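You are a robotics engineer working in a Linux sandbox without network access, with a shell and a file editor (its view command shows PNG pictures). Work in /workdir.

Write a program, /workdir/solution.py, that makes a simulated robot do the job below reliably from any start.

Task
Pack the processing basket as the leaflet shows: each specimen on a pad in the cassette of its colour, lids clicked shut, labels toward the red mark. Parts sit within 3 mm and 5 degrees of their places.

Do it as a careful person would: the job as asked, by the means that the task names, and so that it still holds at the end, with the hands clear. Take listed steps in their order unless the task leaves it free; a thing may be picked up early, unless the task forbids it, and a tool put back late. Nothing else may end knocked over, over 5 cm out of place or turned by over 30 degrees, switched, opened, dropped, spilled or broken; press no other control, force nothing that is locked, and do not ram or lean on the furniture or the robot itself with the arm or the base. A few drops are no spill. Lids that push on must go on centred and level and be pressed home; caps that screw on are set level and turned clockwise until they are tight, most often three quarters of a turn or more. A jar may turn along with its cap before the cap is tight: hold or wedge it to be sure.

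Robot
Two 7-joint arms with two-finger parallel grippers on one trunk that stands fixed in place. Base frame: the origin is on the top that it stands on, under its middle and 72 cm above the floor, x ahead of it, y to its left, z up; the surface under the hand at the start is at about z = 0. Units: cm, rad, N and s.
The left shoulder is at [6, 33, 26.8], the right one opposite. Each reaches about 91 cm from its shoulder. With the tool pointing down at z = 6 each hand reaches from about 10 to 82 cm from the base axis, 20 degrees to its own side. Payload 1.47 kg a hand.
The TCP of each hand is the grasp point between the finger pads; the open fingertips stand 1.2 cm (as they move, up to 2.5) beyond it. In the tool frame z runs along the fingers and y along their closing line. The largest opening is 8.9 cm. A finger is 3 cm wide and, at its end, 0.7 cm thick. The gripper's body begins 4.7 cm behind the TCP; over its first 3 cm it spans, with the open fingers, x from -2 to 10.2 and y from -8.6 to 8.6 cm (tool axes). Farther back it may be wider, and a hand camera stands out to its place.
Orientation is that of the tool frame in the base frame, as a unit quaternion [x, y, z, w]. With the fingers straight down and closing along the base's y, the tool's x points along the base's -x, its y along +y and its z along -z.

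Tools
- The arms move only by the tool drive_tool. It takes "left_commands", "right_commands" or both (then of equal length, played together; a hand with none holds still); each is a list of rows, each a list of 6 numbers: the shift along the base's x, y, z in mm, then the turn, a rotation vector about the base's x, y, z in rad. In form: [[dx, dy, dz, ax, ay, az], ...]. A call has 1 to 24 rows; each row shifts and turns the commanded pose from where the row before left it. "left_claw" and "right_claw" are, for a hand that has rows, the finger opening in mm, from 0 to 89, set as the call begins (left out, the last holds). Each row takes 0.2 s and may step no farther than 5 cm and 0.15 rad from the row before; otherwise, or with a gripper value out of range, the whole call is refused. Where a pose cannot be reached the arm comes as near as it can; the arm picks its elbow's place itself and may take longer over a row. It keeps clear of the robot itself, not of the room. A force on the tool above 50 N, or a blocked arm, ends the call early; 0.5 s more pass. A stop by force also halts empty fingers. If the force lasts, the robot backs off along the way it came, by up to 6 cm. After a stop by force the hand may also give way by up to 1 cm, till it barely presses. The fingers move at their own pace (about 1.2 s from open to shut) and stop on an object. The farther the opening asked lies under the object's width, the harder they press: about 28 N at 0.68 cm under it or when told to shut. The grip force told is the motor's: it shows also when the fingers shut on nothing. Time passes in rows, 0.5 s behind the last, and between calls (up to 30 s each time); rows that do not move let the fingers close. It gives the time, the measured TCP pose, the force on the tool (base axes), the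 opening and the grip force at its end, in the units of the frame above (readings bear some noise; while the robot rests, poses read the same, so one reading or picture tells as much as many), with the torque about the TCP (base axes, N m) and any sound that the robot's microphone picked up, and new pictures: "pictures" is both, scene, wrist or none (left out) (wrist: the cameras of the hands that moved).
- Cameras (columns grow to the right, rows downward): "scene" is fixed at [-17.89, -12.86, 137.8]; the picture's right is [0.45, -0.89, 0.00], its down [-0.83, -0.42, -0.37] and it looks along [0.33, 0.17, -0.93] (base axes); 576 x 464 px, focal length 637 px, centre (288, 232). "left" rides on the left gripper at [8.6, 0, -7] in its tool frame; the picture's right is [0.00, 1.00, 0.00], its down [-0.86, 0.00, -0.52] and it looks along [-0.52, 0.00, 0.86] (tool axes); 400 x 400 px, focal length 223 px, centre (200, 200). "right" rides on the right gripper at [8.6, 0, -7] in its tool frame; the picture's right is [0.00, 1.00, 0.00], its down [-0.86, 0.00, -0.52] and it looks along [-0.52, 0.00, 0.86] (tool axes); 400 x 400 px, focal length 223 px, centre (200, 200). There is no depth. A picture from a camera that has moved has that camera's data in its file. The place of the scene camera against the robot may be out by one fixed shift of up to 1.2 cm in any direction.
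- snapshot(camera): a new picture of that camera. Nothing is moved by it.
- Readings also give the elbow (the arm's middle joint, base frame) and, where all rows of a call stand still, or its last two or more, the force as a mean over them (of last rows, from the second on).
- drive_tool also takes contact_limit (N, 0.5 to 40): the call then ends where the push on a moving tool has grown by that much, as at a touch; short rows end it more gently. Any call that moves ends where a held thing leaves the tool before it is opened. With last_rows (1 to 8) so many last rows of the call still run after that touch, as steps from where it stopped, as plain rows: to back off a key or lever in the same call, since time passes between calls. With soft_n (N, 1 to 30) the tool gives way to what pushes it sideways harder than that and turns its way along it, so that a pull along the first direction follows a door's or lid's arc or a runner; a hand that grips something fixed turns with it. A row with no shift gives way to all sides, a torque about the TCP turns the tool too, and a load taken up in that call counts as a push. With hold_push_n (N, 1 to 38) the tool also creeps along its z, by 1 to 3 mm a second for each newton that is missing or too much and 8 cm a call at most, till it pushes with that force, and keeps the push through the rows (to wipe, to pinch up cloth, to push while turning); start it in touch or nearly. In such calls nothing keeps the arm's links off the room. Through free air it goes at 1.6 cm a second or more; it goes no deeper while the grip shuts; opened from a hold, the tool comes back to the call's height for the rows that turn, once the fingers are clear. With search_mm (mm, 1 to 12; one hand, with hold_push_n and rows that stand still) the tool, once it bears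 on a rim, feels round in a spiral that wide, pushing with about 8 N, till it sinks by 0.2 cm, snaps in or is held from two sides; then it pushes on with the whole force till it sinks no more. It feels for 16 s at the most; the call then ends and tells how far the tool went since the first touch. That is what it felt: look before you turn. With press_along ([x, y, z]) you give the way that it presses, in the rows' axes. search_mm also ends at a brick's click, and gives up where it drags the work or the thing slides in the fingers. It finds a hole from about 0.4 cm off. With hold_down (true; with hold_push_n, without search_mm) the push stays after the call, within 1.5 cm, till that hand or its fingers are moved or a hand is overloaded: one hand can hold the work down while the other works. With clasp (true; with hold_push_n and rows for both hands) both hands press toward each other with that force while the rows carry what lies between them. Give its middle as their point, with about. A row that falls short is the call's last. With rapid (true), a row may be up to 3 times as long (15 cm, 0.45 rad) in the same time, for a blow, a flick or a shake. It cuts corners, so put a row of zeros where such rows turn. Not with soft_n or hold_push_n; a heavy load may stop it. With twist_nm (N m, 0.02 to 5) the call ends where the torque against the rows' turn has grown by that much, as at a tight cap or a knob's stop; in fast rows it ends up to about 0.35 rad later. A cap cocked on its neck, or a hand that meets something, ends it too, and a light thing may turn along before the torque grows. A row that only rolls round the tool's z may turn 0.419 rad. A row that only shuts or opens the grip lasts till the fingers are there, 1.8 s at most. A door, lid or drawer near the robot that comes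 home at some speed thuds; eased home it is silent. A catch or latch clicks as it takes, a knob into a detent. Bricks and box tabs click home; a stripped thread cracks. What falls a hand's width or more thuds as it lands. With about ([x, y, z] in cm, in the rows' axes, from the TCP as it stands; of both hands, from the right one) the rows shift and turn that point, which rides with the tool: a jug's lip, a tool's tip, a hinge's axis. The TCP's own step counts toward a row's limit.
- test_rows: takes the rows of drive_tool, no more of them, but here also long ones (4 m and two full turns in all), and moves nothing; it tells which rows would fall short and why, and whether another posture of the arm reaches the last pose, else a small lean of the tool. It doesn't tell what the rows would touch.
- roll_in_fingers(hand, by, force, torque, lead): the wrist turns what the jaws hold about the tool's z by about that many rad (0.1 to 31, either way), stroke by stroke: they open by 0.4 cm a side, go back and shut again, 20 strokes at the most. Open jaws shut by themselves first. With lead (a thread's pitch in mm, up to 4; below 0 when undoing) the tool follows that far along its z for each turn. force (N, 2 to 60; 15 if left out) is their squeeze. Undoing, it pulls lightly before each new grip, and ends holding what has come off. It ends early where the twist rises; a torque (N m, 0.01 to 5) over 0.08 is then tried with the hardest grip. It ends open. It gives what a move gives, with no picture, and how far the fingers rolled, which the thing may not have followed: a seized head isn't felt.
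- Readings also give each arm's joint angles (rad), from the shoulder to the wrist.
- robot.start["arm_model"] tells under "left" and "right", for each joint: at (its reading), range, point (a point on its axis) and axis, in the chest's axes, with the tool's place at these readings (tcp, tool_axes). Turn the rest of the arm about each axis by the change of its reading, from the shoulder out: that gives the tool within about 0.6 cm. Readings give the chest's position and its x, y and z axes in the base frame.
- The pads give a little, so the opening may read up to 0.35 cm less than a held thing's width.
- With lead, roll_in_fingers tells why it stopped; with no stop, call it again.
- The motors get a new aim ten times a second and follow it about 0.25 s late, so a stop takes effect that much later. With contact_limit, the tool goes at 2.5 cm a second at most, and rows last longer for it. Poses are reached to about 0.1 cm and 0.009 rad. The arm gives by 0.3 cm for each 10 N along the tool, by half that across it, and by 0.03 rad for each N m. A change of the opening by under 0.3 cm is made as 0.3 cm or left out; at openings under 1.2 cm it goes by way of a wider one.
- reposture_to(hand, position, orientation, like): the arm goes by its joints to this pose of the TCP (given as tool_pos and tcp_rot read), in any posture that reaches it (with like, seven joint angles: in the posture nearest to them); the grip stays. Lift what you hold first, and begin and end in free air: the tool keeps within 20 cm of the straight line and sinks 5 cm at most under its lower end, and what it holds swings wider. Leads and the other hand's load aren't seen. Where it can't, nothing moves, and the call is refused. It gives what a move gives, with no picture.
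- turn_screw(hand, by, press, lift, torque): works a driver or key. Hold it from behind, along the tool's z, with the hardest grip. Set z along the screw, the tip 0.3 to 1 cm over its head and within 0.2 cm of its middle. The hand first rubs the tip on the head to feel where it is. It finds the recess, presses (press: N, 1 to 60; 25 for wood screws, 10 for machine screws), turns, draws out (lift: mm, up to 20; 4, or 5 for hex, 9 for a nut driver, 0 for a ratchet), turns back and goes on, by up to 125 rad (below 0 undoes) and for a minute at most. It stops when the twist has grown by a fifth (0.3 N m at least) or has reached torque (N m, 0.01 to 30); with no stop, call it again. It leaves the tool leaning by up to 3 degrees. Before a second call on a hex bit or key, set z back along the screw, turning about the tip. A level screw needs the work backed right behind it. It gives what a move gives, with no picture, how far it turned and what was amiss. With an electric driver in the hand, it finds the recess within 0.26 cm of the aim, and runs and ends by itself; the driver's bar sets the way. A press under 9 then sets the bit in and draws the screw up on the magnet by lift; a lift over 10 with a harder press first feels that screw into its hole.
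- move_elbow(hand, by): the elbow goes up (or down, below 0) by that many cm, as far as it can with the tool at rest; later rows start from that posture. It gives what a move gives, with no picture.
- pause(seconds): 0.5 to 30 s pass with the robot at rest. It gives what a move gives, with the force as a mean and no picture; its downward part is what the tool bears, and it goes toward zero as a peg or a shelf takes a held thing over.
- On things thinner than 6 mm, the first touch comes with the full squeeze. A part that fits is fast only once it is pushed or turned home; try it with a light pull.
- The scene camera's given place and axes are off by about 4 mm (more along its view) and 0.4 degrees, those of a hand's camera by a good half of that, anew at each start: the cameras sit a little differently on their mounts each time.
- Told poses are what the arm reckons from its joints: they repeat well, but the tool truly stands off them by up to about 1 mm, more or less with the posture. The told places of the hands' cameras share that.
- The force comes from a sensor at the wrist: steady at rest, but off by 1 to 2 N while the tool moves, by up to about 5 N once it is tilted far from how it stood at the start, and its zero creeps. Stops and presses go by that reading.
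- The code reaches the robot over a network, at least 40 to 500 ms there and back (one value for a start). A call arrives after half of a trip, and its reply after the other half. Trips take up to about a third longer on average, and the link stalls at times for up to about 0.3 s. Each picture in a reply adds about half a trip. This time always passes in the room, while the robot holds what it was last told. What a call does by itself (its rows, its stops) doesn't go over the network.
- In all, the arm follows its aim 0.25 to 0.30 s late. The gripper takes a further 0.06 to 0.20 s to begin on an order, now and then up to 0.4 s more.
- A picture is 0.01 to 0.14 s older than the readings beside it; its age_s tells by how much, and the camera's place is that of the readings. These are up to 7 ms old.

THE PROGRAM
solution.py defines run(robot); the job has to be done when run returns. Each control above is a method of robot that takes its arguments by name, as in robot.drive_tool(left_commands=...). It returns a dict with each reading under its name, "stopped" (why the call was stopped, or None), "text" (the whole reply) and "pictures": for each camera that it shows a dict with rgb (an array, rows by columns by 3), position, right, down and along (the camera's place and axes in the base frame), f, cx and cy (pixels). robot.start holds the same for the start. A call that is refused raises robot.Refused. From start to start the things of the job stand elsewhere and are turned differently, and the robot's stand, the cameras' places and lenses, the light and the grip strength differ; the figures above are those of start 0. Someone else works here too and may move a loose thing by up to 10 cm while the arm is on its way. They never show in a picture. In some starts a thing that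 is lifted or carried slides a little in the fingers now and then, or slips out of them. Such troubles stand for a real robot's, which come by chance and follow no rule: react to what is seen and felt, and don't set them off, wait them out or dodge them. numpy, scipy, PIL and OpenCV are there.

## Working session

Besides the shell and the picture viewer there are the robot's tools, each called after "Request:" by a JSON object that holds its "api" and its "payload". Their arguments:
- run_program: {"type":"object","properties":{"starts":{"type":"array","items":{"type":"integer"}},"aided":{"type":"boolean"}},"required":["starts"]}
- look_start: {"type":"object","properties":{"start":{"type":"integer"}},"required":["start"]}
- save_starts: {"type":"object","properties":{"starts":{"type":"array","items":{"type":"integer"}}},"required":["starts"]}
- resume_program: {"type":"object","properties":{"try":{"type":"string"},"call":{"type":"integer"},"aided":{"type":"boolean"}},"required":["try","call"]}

Start 0 reads:
t: 0.0
left_tool_pos: [38.34, 25.91, 30.69]
left_tcp_rot: [0.001, 1.0, 0.0, 0.0]
left_force: [0.0, 0.0, 0.0]
left_moment: [0.0, 0.0, 0.0]
left_width: 8.87
left_finger_force: 0.0
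left_joint angles: [0.691, -0.552, -0.368, 2.283, -0.194, 1.382, -2.731]
left_elbow: [-1.4, 41.61, 54.29]
right_tool_pos: [37.91, -9.83, 32.02]
right_tcp_rot: [0.001, 1.0, 0.0, 0.0]
right_force: [0.0, 0.0, 0.0]
right_moment: [0.0, 0.0, 0.0]
right_width: 8.87
right_finger_force: 0.2
right_joint angles: [0.859, -0.293, -0.199, 2.072, -0.058, 1.36, -2.459]
right_elbow: [4.39, -36.4, 56.29]
chest position: [-0.01, -0.03, 26.8]
chest axes: [[1.0, -0.0004, 0.0], [0.0004, 1.0, 0.0], [0.0, 0.0, 1.0]]
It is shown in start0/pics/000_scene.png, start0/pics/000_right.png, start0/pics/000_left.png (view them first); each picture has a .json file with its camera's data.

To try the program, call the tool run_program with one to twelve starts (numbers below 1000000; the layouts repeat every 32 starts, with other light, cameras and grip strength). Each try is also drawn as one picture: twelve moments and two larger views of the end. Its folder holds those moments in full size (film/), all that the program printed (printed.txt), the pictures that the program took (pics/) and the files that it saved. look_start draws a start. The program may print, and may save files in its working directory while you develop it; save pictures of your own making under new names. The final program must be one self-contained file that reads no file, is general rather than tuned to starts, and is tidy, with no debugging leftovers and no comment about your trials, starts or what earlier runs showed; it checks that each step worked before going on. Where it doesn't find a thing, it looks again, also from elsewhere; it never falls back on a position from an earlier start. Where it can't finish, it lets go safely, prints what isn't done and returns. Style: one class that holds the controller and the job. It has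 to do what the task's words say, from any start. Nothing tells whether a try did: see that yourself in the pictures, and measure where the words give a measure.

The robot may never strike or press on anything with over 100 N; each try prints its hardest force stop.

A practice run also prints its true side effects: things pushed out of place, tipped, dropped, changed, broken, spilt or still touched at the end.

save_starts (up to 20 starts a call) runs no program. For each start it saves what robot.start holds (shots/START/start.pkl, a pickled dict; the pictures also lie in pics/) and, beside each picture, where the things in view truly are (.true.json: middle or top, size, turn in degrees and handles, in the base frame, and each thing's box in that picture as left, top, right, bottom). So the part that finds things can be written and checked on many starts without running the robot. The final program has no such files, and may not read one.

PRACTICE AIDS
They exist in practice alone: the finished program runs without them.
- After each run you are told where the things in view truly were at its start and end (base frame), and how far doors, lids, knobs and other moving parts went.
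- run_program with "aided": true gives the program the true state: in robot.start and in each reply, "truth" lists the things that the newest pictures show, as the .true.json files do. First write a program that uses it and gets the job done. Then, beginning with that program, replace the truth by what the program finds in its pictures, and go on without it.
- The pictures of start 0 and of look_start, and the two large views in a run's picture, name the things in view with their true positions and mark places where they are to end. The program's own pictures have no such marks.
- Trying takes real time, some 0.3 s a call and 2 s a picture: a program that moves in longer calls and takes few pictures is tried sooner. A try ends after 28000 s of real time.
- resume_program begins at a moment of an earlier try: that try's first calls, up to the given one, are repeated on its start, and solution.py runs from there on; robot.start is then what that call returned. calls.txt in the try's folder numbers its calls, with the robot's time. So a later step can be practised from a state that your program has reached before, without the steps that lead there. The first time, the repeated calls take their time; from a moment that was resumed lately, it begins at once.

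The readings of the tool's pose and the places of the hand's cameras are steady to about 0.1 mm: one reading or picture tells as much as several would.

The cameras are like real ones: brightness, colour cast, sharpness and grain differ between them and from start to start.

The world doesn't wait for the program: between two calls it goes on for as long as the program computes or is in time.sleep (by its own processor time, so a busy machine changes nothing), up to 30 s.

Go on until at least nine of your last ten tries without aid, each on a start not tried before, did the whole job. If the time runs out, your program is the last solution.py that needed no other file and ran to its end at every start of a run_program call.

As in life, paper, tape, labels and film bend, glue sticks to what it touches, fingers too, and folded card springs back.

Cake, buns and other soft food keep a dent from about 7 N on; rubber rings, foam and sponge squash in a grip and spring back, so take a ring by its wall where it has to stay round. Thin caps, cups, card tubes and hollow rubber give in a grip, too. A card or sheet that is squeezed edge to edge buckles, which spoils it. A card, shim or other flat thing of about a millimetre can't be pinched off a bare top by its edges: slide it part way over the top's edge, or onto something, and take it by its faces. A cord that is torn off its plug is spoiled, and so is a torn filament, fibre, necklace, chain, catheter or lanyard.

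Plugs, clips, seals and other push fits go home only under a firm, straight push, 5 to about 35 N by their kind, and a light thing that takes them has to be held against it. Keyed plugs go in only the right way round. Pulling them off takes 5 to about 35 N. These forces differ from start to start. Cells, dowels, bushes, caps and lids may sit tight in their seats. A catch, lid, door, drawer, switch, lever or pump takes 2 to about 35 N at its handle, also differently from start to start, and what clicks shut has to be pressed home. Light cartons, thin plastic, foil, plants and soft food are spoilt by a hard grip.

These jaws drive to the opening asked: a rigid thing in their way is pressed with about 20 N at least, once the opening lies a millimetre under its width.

```bash
cd /workdir; ls -laR . | head -50; cat start0/pics/*.json; nproc; free -g; python3 -c "import sys,cv2,scipy,numpy;print(sys.version,cv2.__version__,scipy.__version__,numpy.__version__)"
```

```text
.:
total 16
drwxr-xr-x  4 agent agent 4096 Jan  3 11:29 .
drwxr-xr-x 22 root  root  4096 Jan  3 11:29 ..
drwxr-xr-x  2 agent agent 4096 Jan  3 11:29 pics
drwxr-xr-x  3 agent agent 4096 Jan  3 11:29 start0

./pics:
total 8
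drwxr-xr-x 2 agent agent 4096 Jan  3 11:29 .
drwxr-xr-x 4 agent agent 4096 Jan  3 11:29 ..

./start0:
total 12
drwxr-xr-x 3 agent agent 4096 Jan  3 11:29 .
drwxr-xr-x 4 agent agent 4096 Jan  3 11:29 ..
drwxr-xr-x 2 agent agent 4096 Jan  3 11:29 pics

./start0/pics:
total 920
drwxr-xr-x 2 agent agent   4096 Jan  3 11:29 .
drwxr-xr-x 3 agent agent   4096 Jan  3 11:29 ..
-rw-r--r-- 1 agent agent    190 Jan  1  1970 000_left.json
-rw-r--r-- 1 agent agent 239094 Jan  1  1970 000_left.png
-rw-r--r-- 1 agent agent    188 Jan  1  1970 000_right.json
-rw-r--r-- 1 agent agent 225216 Jan  1  1970 000_right.png
-rw-r--r-- 1 agent agent    196 Jan  1  1970 000_scene.json
-rw-r--r-- 1 agent agent 452176 Jan  1  1970 000_scene.png
{"position": [29.82, 25.86, 37.7], "right": [0.0011, 1.0, 0.0006], "down": [0.8559, -0.0013, 0.517], "along": [0.517, -0.0001, -0.8559], "f": 222.9, "cx": 200.0, "cy": 200.0, "age_s": 0.053}{"position": [29.5, -9.81, 39.02], "right": [0.0007, 1.0, 0.0005], "down": [0.8562, -0.0008, 0.5167], "along": [0.5167, 0.0, -0.8562], "f": 222.9, "cx": 200.0, "cy": 200.0, "age_s": 0.033}{"position": [-17.89, -12.86, 137.8], "right": [0.4495, -0.8933, 0.0], "down": [-0.8293, -0.4173, -0.3717], "along": [0.332, 0.1671, -0.9284], "f": 637.4, "cx": 288.0, "cy": 232.0, "age_s": 0.046}2
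               total        used        free      shared  buff/cache   available
Mem:               3           0           3           0           0           3
Swap:              0           0           0
3.13.15 (main, Aug  5 2026, 12:25:43) [GCC 15.3.0] 4.12.0 1.16.1 2.3.5
```

View /workdir/start0/pics/000_scene.png

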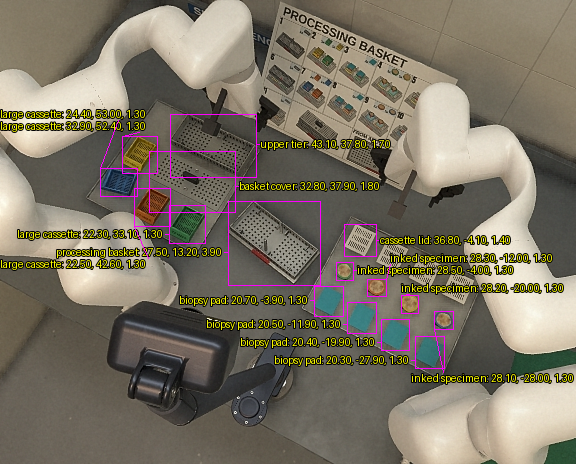

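View /workdir/start0/pics/000_right.png

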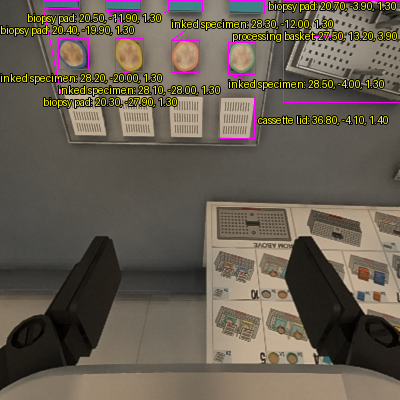

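View /workdir/start0/pics/000_left.png

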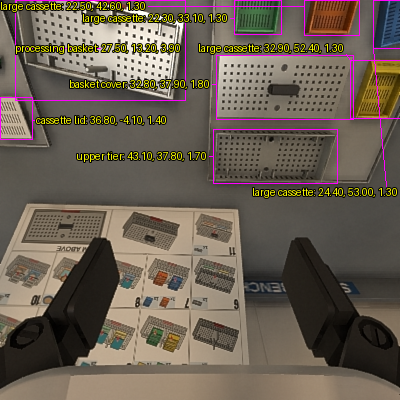

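Request:
{"api": "save_starts", "payload": {"starts": [0,1,2,3,4,5,6,7,8,9,10,11,12,13,14,15]}}

```text
shots/0: start.pkl, pics/000_scene.true.json, pics/000_right.true.json, pics/000_left.true.json
shots/1: start.pkl, pics/000_scene.true.json, pics/000_right.true.json, pics/000_left.true.json
shots/2: start.pkl, pics/000_scene.true.json, pics/000_right.true.json, pics/000_left.true.json
shots/3: start.pkl, pics/000_scene.true.json, pics/000_right.true.json, pics/000_left.true.json
shots/4: start.pkl, pics/000_scene.true.json, pics/000_right.true.json, pics/000_left.true.json
shots/5: start.pkl, pics/000_scene.true.json, pics/000_right.true.json, pics/000_left.true.json
shots/6: start.pkl, pics/000_scene.true.json, pics/000_right.true.json, pics/000_left.true.json
shots/7: start.pkl, pics/000_scene.true.json, pics/000_right.true.json, pics/000_left.true.json
shots/8: start.pkl, pics/000_scene.true.json, pics/000_right.true.json, pics/000_left.true.json
shots/9: start.pkl, pics/000_scene.true.json, pics/000_right.true.json, pics/000_left.true.json
shots/10: start.pkl, pics/000_scene.true.json, pics/000_right.true.json, pics/000_left.true.json
shots/11: start.pkl, pics/000_scene.true.json, pics/000_right.true.json, pics/000_left.true.json
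shots/12: start.pkl, pics/000_scene.true.json, pics/000_right.true.json, pics/000_left.true.json
shots/13: start.pkl, pics/000_scene.true.json, pics/000_right.true.json, pics/000_left.true.json
shots/14: start.pkl, pics/000_scene.true.json, pics/000_right.true.json, pics/000_left.true.json
shots/15: start.pkl, pics/000_scene.true.json, pics/000_right.true.json, pics/000_left.true.json
```

Request:
{"api": "look_start", "payload": {"start": 1}}

```text
t: 0.0
left_tool_pos: [48.91, 9.4, 33.04]
left_tcp_rot: [-0.001, 1.0, 0.0, 0.0]
left_force: [0.0, 0.0, 0.0]
left_moment: [0.0, 0.0, 0.0]
left_width: 8.87
left_finger_force: 0.0
left_joint angles: [0.342, 0.037, 0.164, 1.705, -0.005, 1.4, -2.632]
left_elbow: [11.59, 30.09, 55.89]
right_tool_pos: [48.8, -43.7, 26.63]
right_tcp_rot: [0.0, 1.0, 0.0, 0.0]
right_force: [0.0, 0.0, 0.0]
right_moment: [0.0, 0.0, 0.0]
right_width: 8.87
right_finger_force: 0.0
right_joint angles: [-1.143, -0.182, 0.84, 2.058, 0.143, 1.208, 2.779]
right_elbow: [8.79, -29.7, 56.3]
chest position: [-0.0, 0.01, 26.8]
chest axes: [[1.0, 0.0002, 0.0], [-0.0002, 1.0, 0.0], [0.0, 0.0, 1.0]]
pictures: runs/002_start1/pics/000_scene.png, runs/002_start1/pics/000_right.png, runs/002_start1/pics/000_left.png
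```

```bash
cd /workdir; ls -R shots/0; for c in scene left right; do python3 -c "
import json
for t in json.load(open('shots/0/pics/000_$c.true.json')): print(t)
"; echo; done; python3 -c "
import pickle
d=pickle.load(open('shots/0/start.pkl','rb'))
for k,v in d.items():
    if k=='pictures':
        for c,p in v.items(): print(c,{a:(b if a!='rgb' else b.shape) for a,b in p.items()})
    else: print(k,v)
"
```

```text
shots/0:
pics
start.pkl

shots/0/pics:
000_left.json
000_left.png
000_left.true.json
000_right.json
000_right.png
000_right.true.json
000_scene.json
000_scene.png
000_scene.true.json
time_s
things

time_s
things

time_s
things

stopped None
text t: 0.0
left_tool_pos: [38.34, 25.91, 30.69]
left_tcp_rot: [0.001, 1.0, 0.0, 0.0]
left_force: [0.0, 0.0, 0.0]
left_moment: [0.0, 0.0, 0.0]
left_width: 8.87
left_finger_force: 0.0
left_joint angles: [0.691, -0.552, -0.368, 2.283, -0.194, 1.382, -2.731]
left_elbow: [-1.4, 41.61, 54.29]
right_tool_pos: [37.91, -9.83, 32.02]
right_tcp_rot: [0.001, 1.0, 0.0, 0.0]
right_force: [0.0, 0.0, 0.0]
right_moment: [0.0, 0.0, 0.0]
right_width: 8.87
right_finger_force: 0.2
right_joint angles: [0.859, -0.293, -0.199, 2.072, -0.058, 1.36, -2.459]
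right_elbow: [4.39, -36.4, 56.29]
chest position: [-0.01, -0.03, 26.8]
chest axes: [[1.0, -0.0004, 0.0], [0.0004, 1.0, 0.0], [0.0, 0.0, 1.0]]
t 0.0
left_tool_pos [38.34, 25.91, 30.69]
left_tcp_rot [0.001, 1.0, 0.0, 0.0]
left_force [0.0, 0.0, 0.0]
left_moment [0.0, 0.0, 0.0]
left_width 8.87
left_finger_force 0.0
left_joint angles [0.691, -0.552, -0.368, 2.283, -0.194, 1.382, -2.731]
left_elbow [-1.4, 41.61, 54.29]
right_tool_pos [37.91, -9.83, 32.02]
right_tcp_rot [0.001, 1.0, 0.0, 0.0]
right_force [0.0, 0.0, 0.0]
right_moment [0.0, 0.0, 0.0]
right_width 8.87
right_finger_force 0.2
right_joint angles [0.859, -0.293, -0.199, 2.072, -0.058, 1.36, -2.459]
right_elbow [4.39, -36.4, 56.29]
chest position [-0.01, -0.03, 26.8]
chest axes [[1.0, -0.0004, 0.0], [0.0004, 1.0, 0.0], [0.0, 0.0, 1.0]]
scene {'position': array([-17.89, -12.86, 137.8 ]), 'right': array([ 0.4495, -0.8933,  0.    ]), 'down': array([-0.8293, -0.4173, -0.3717]), 'along': array([ 0.332 ,  0.1671, -0.9284]), 'f': 637.4, 'cx': 288.0, 'cy': 232.0, 'age_s': 0.046, 'rgb': (464, 576, 3)}
right {'position': array([29.5 , -9.81, 39.02]), 'right': array([7.e-04, 1.e+00, 5.e-04]), 'down': array([ 8.562e-01, -8.000e-04,  5.167e-01]), 'along': array([ 0.5167,  0.    , -0.8562]), 'f': 222.9, 'cx': 200.0, 'cy': 200.0, 'age_s': 0.033, 'rgb': (400, 400, 3)}
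left {'position': array([29.82, 25.86, 37.7 ]), 'right': array([1.1e-03, 1.0e+00, 6.0e-04]), 'down': array([ 0.8559, -0.0013,  0.517 ]), 'along': array([ 5.170e-01, -1.000e-04, -8.559e-01]), 'f': 222.9, 'cx': 200.0, 'cy': 200.0, 'age_s': 0.053, 'rgb': (400, 400, 3)}
arm_model {'left': {'at': [0.69185, -0.55117, -0.36861, 2.28376, -0.19391, 1.3823, -2.73127], 'range': [[-3.05433, 3.05433], [-2.02458, 2.05949], [-3.05433, 3.05433], [-0.05236, 3.15905], [-3.05433, 3.05433], [-1.65806, 3.10669], [-3.05433, 3.05433]], 'point': [[6.0, 33.0, 0.0], [6.0, 33.0, 0.0], [-5.82, 42.79, 24.96], [-1.4, 41.58, 27.53], [31.35, 28.95, 28.57], [31.35, 28.95, 28.57], [38.32, 25.92, 18.87]], 'axis': [[0.0, 0.0, -1.0], [0.638, 0.77, 0.0], [0.4033, -0.3341, -0.8519], [0.3587, 0.9142, -0.1887], [-0.9006, 0.3921, 0.1876], [0.3993, 0.9168, 0.0005], [0.0, -0.0006, 1.0]], 'slides': [False, False, False, False, False, False, False], 'tcp': [38.32, 25.93, 3.89], 'tool_axes': [[-1.0, 0.0005, 0.0], [0.0005, 1.0, 0.0006], [0.0, 0.0006, -1.0]]}, 'right': {'at': [0.8594, -0.29356, -0.19844, 2.07101, -0.0576, 1.35891, -2.45987], 'range': [[-3.05433, 3.05433], [-2.02458, 2.05949], [-3.05433, 3.05433], [-0.05236, 3.15905], [-3.05433, 3.05433], [-1.65806, 3.10669], [-3.05433, 3.05433]], 'point': [[6.0, -33.0, 0.0], [6.0, -33.0, 0.0], [0.46, -39.42, 28.05], [4.46, -36.37, 29.54], [32.02, -14.6, 29.91], [32.02, -14.6, 29.91], [37.92, -9.81, 20.21]], 'axis': [[0.0, 0.0, 1.0], [-0.7574, 0.6529, 0.0], [-0.189, -0.2192, 0.9572], [-0.6193, 0.7831, 0.0571], [0.7593, 0.6159, -0.2101], [-0.6298, 0.7768, 0.0007], [-0.0003, 0.0007, -1.0]], 'slides': [False, False, False, False, False, False, False], 'tcp': [37.91, -9.8, 5.23], 'tool_axes': [[-1.0, 0.0005, 0.0003], [0.0005, 1.0, 0.0007], [-0.0003, 0.0007, -1.0]]}}
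```

View /workdir/runs/002_start1/pics/000_scene.png

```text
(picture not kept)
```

```bash
cd /workdir; python3 -c "
import json
for t in json.load(open('shots/0/pics/000_scene.true.json'))['things']: print(t)
print()
for t in json.load(open('shots/1/pics/000_scene.true.json'))['things']: print(t)
"
python3 -c "
from PIL import Image
im=Image.new('RGB',(576*4,464*4))
for i in range(16):
    im.paste(Image.open(f'shots/{i}/pics/000_scene.png'),(576*(i%4),464*(i//4)))
im.save('pics/all.png')
"
```

```text
{'name': 'processing basket', 'centre': [27.5, 13.2, 3.9], 'size': [19.8, 9.7, 7.7], 'yaw': -102.0, 'tilt': 0, 'foot_top_z': [0.0, 7.7], 'box': [228, 201, 320, 285]}
{'name': 'upper tier', 'centre': [43.1, 37.8, 1.7], 'size': [18.8, 8.3, 2.6], 'yaw': -91.0, 'tilt': 0, 'foot_top_z': [0.4, 3.0], 'box': [170, 114, 256, 177]}
{'name': 'large cassette', 'centre': [32.9, 52.4, 1.3], 'size': [5.2, 7.5, 1.7], 'yaw': -91.0, 'tilt': 0, 'foot_top_z': [0.4, 2.1], 'box': [122, 136, 157, 173]}
{'name': 'biopsy pad', 'centre': [20.7, -3.9, 1.3], 'size': [4.4, 5.4, 0.4], 'yaw': -91.0, 'tilt': 0, 'foot_top_z': [1.1, 1.5], 'box': [314, 286, 343, 316]}
{'name': 'inked specimen', 'centre': [28.2, -20.0, 1.3], 'size': [3.9, 3.9, 0.7], 'yaw': -91.0, 'tilt': 0, 'foot_top_z': [0.9, 1.6], 'box': [401, 295, 418, 313]}
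{'name': 'large cassette', 'centre': [22.3, 33.1, 1.3], 'size': [5.2, 7.5, 1.7], 'yaw': -91.0, 'tilt': 0, 'foot_top_z': [0.4, 2.1], 'box': [169, 205, 205, 243]}
{'name': 'biopsy pad', 'centre': [20.5, -11.9, 1.3], 'size': [4.4, 5.4, 0.4], 'yaw': -91.0, 'tilt': 0, 'foot_top_z': [1.1, 1.5], 'box': [347, 302, 376, 333]}
{'name': 'inked specimen', 'centre': [28.5, -4.0, 1.3], 'size': [3.9, 3.9, 0.7], 'yaw': -91.0, 'tilt': 0, 'foot_top_z': [0.9, 1.6], 'box': [336, 262, 353, 280]}
{'name': 'large cassette', 'centre': [24.4, 53.0, 1.3], 'size': [5.2, 7.5, 1.7], 'yaw': -168.0, 'tilt': 0, 'foot_top_z': [0.4, 2.1], 'box': [100, 168, 137, 196]}
{'name': 'biopsy pad', 'centre': [20.4, -19.9, 1.3], 'size': [4.4, 5.4, 0.4], 'yaw': -91.0, 'tilt': 0, 'foot_top_z': [1.1, 1.5], 'box': [381, 319, 409, 350]}
{'name': 'inked specimen', 'centre': [28.1, -28.0, 1.3], 'size': [3.9, 3.9, 0.7], 'yaw': -91.0, 'tilt': 0, 'foot_top_z': [0.9, 1.6], 'box': [434, 311, 453, 329]}
{'name': 'large cassette', 'centre': [22.5, 42.6, 1.3], 'size': [5.2, 7.5, 1.7], 'yaw': -91.0, 'tilt': 0, 'foot_top_z': [0.4, 2.1], 'box': [134, 188, 170, 226]}
{'name': 'biopsy pad', 'centre': [20.3, -27.9, 1.3], 'size': [4.4, 5.4, 0.4], 'yaw': -91.0, 'tilt': 0, 'foot_top_z': [1.1, 1.5], 'box': [415, 336, 444, 368]}
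{'name': 'inked specimen', 'centre': [28.3, -12.0, 1.3], 'size': [3.9, 3.9, 0.7], 'yaw': -91.0, 'tilt': 0, 'foot_top_z': [0.9, 1.6], 'box': [367, 279, 386, 296]}
{'name': 'basket cover', 'centre': [32.8, 37.9, 1.8], 'size': [18.8, 8.3, 2.8], 'yaw': -91.0, 'tilt': 0, 'foot_top_z': [0.4, 3.2], 'box': [149, 151, 235, 212]}
{'name': 'cassette lid', 'centre': [36.8, -4.1, 1.4], 'size': [5.2, 6.2, 0.6], 'yaw': -91.0, 'tilt': 0, 'foot_top_z': [1.1, 1.7], 'box': [344, 224, 376, 256]}

{'name': 'processing basket', 'centre': [23.9, 2.1, 3.9], 'size': [19.8, 9.7, 7.7], 'yaw': -30.0, 'tilt': 0, 'foot_top_z': [0.0, 7.7], 'box': [230, 223, 314, 315]}
{'name': 'upper tier', 'centre': [43.6, 28.7, 1.7], 'size': [18.8, 8.3, 2.6], 'yaw': -84.0, 'tilt': 0, 'foot_top_z': [0.4, 3.0], 'box': [130, 160, 212, 197]}
{'name': 'large cassette', 'centre': [31.6, 42.0, 1.3], 'size': [5.2, 7.5, 1.7], 'yaw': -84.0, 'tilt': 0, 'foot_top_z': [0.4, 2.1], 'box': [95, 204, 122, 237]}
{'name': 'biopsy pad', 'centre': [26.7, -15.4, 1.3], 'size': [4.4, 5.4, 0.4], 'yaw': -84.0, 'tilt': 0, 'foot_top_z': [1.1, 1.5], 'box': [340, 251, 361, 274]}
{'name': 'inked specimen', 'centre': [36.3, -30.5, 1.3], 'size': [3.9, 3.9, 0.7], 'yaw': -84.0, 'tilt': 0, 'foot_top_z': [0.9, 1.6], 'box': [408, 221, 425, 238]}
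{'name': 'large cassette', 'centre': [23.6, 21.5, 1.3], 'size': [5.2, 7.5, 1.7], 'yaw': -84.0, 'tilt': 0, 'foot_top_z': [0.4, 2.1], 'box': [176, 244, 202, 278]}
{'name': 'biopsy pad', 'centre': [27.6, -23.4, 1.3], 'size': [4.4, 5.4, 0.4], 'yaw': -84.0, 'tilt': 0, 'foot_top_z': [1.1, 1.5], 'box': [375, 250, 396, 274]}
{'name': 'inked specimen', 'centre': [34.5, -14.6, 1.3], 'size': [3.9, 3.9, 0.7], 'yaw': -84.0, 'tilt': 0, 'foot_top_z': [0.9, 1.6], 'box': [340, 222, 357, 238]}
{'name': 'large cassette', 'centre': [21.5, 40.3, 1.3], 'size': [5.2, 7.5, 1.7], 'yaw': -84.0, 'tilt': 0, 'foot_top_z': [0.4, 2.1], 'box': [92, 246, 120, 280]}
{'name': 'biopsy pad', 'centre': [28.5, -31.3, 1.3], 'size': [4.4, 5.4, 0.4], 'yaw': -84.0, 'tilt': 0, 'foot_top_z': [1.1, 1.5], 'box': [409, 250, 431, 273]}
{'name': 'inked specimen', 'centre': [37.2, -38.4, 1.3], 'size': [3.9, 3.9, 0.7], 'yaw': -84.0, 'tilt': 0, 'foot_top_z': [0.9, 1.6], 'box': [442, 221, 459, 237]}
{'name': 'large cassette', 'centre': [22.5, 30.9, 1.3], 'size': [5.2, 7.5, 1.7], 'yaw': -84.0, 'tilt': 0, 'foot_top_z': [0.4, 2.1], 'box': [134, 245, 161, 279]}
{'name': 'biopsy pad', 'centre': [29.4, -39.3, 1.3], 'size': [4.4, 5.4, 0.4], 'yaw': -84.0, 'tilt': 0, 'foot_top_z': [1.1, 1.5], 'box': [444, 249, 466, 273]}
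{'name': 'inked specimen', 'centre': [35.4, -22.5, 1.3], 'size': [3.9, 3.9, 0.7], 'yaw': -84.0, 'tilt': 0, 'foot_top_z': [0.9, 1.6], 'box': [374, 222, 391, 238]}
{'name': 'basket cover', 'centre': [33.4, 27.6, 1.8], 'size': [18.8, 8.3, 2.8], 'yaw': -84.0, 'tilt': 0, 'foot_top_z': [0.4, 3.2], 'box': [129, 203, 211, 238]}
{'name': 'cassette lid', 'centre': [42.7, -13.6, 1.4], 'size': [5.2, 6.2, 0.6], 'yaw': -84.0, 'tilt': 0, 'foot_top_z': [1.1, 1.7], 'box': [335, 185, 358, 210]}
```

View /workdir/pics/all.png

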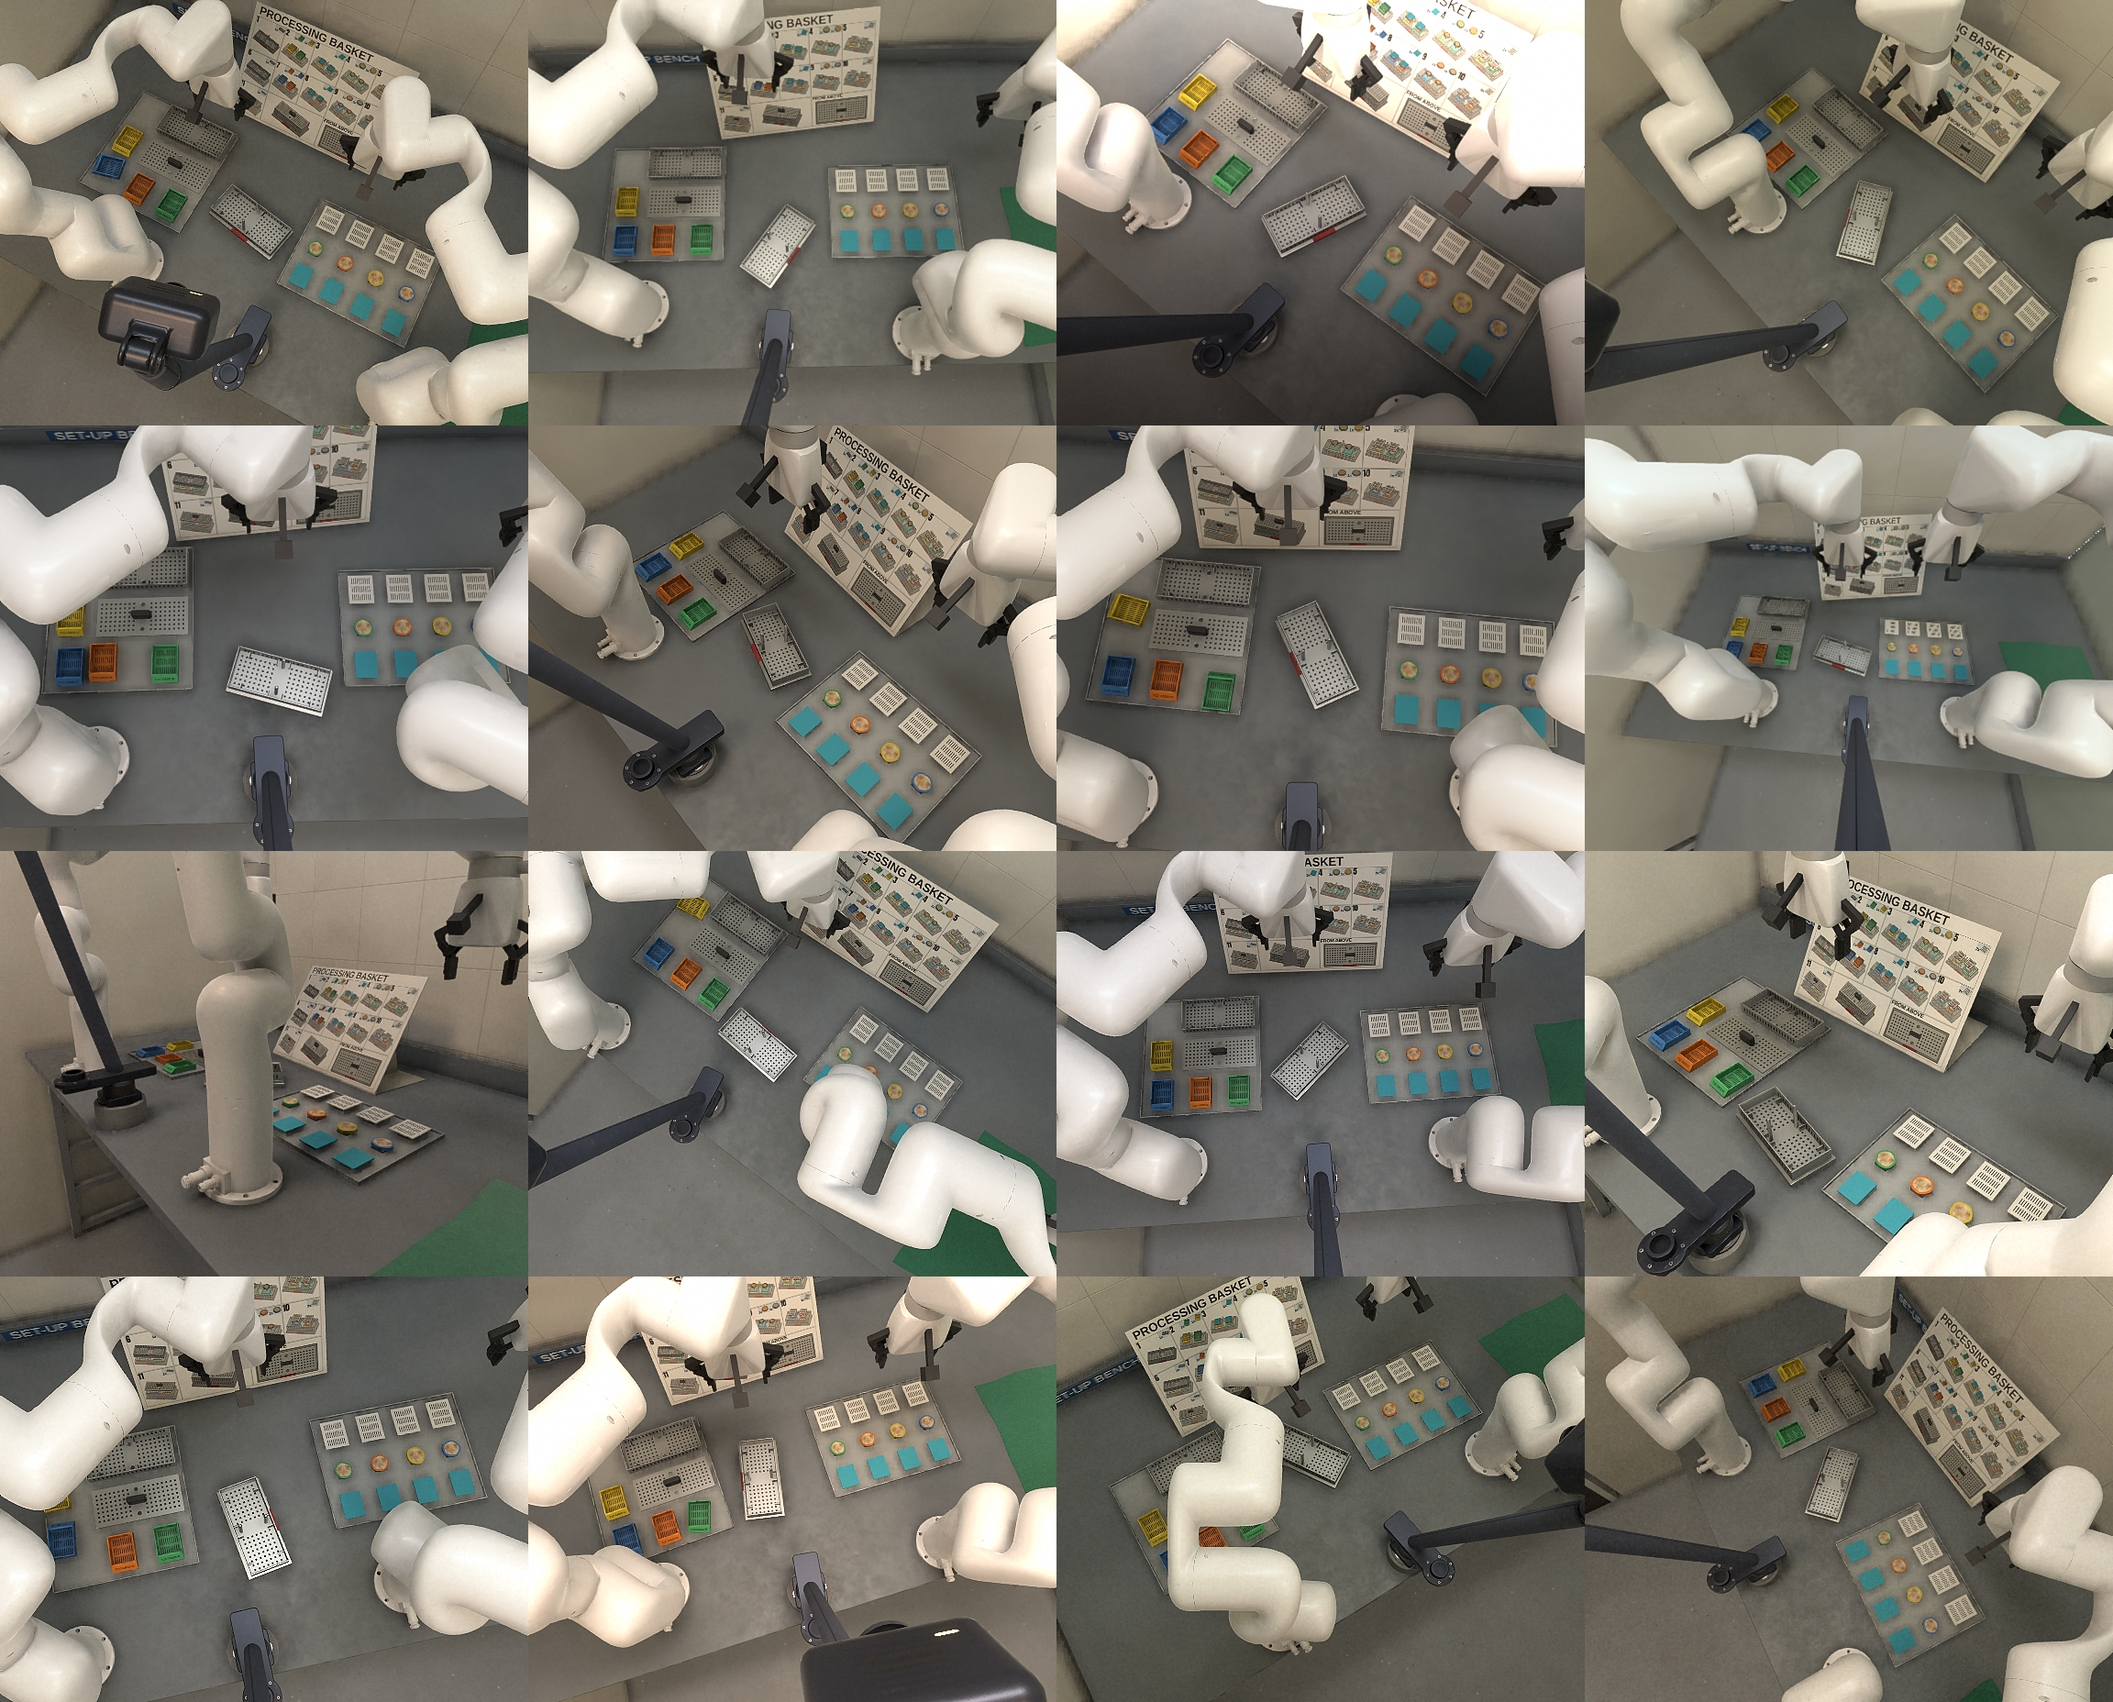

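Request:
{"api": "save_starts", "payload": {"starts": [16,17,18,19,20,21,22,23,24,25,26,27,28,29,30,31]}}

```text
shots/16: start.pkl, pics/000_scene.true.json, pics/000_right.true.json, pics/000_left.true.json
shots/17: start.pkl, pics/000_scene.true.json, pics/000_right.true.json, pics/000_left.true.json
shots/18: start.pkl, pics/000_scene.true.json, pics/000_right.true.json, pics/000_left.true.json
shots/19: start.pkl, pics/000_scene.true.json, pics/000_right.true.json, pics/000_left.true.json
shots/20: start.pkl, pics/000_scene.true.json, pics/000_right.true.json, pics/000_left.true.json
shots/21: start.pkl, pics/000_scene.true.json, pics/000_right.true.json, pics/000_left.true.json
shots/22: start.pkl, pics/000_scene.true.json, pics/000_right.true.json, pics/000_left.true.json
shots/23: start.pkl, pics/000_scene.true.json, pics/000_right.true.json, pics/000_left.true.json
shots/24: start.pkl, pics/000_scene.true.json, pics/000_right.true.json, pics/000_left.true.json
shots/25: start.pkl, pics/000_scene.true.json, pics/000_right.true.json, pics/000_left.true.json
shots/26: start.pkl, pics/000_scene.true.json, pics/000_right.true.json, pics/000_left.true.json
shots/27: start.pkl, pics/000_scene.true.json, pics/000_right.true.json, pics/000_left.true.json
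shots/28: start.pkl, pics/000_scene.true.json, pics/000_right.true.json, pics/000_left.true.json
shots/29: start.pkl, pics/000_scene.true.json, pics/000_right.true.json, pics/000_left.true.json
shots/30: start.pkl, pics/000_scene.true.json, pics/000_right.true.json, pics/000_left.true.json
shots/31: start.pkl, pics/000_scene.true.json, pics/000_right.true.json, pics/000_left.true.json
```

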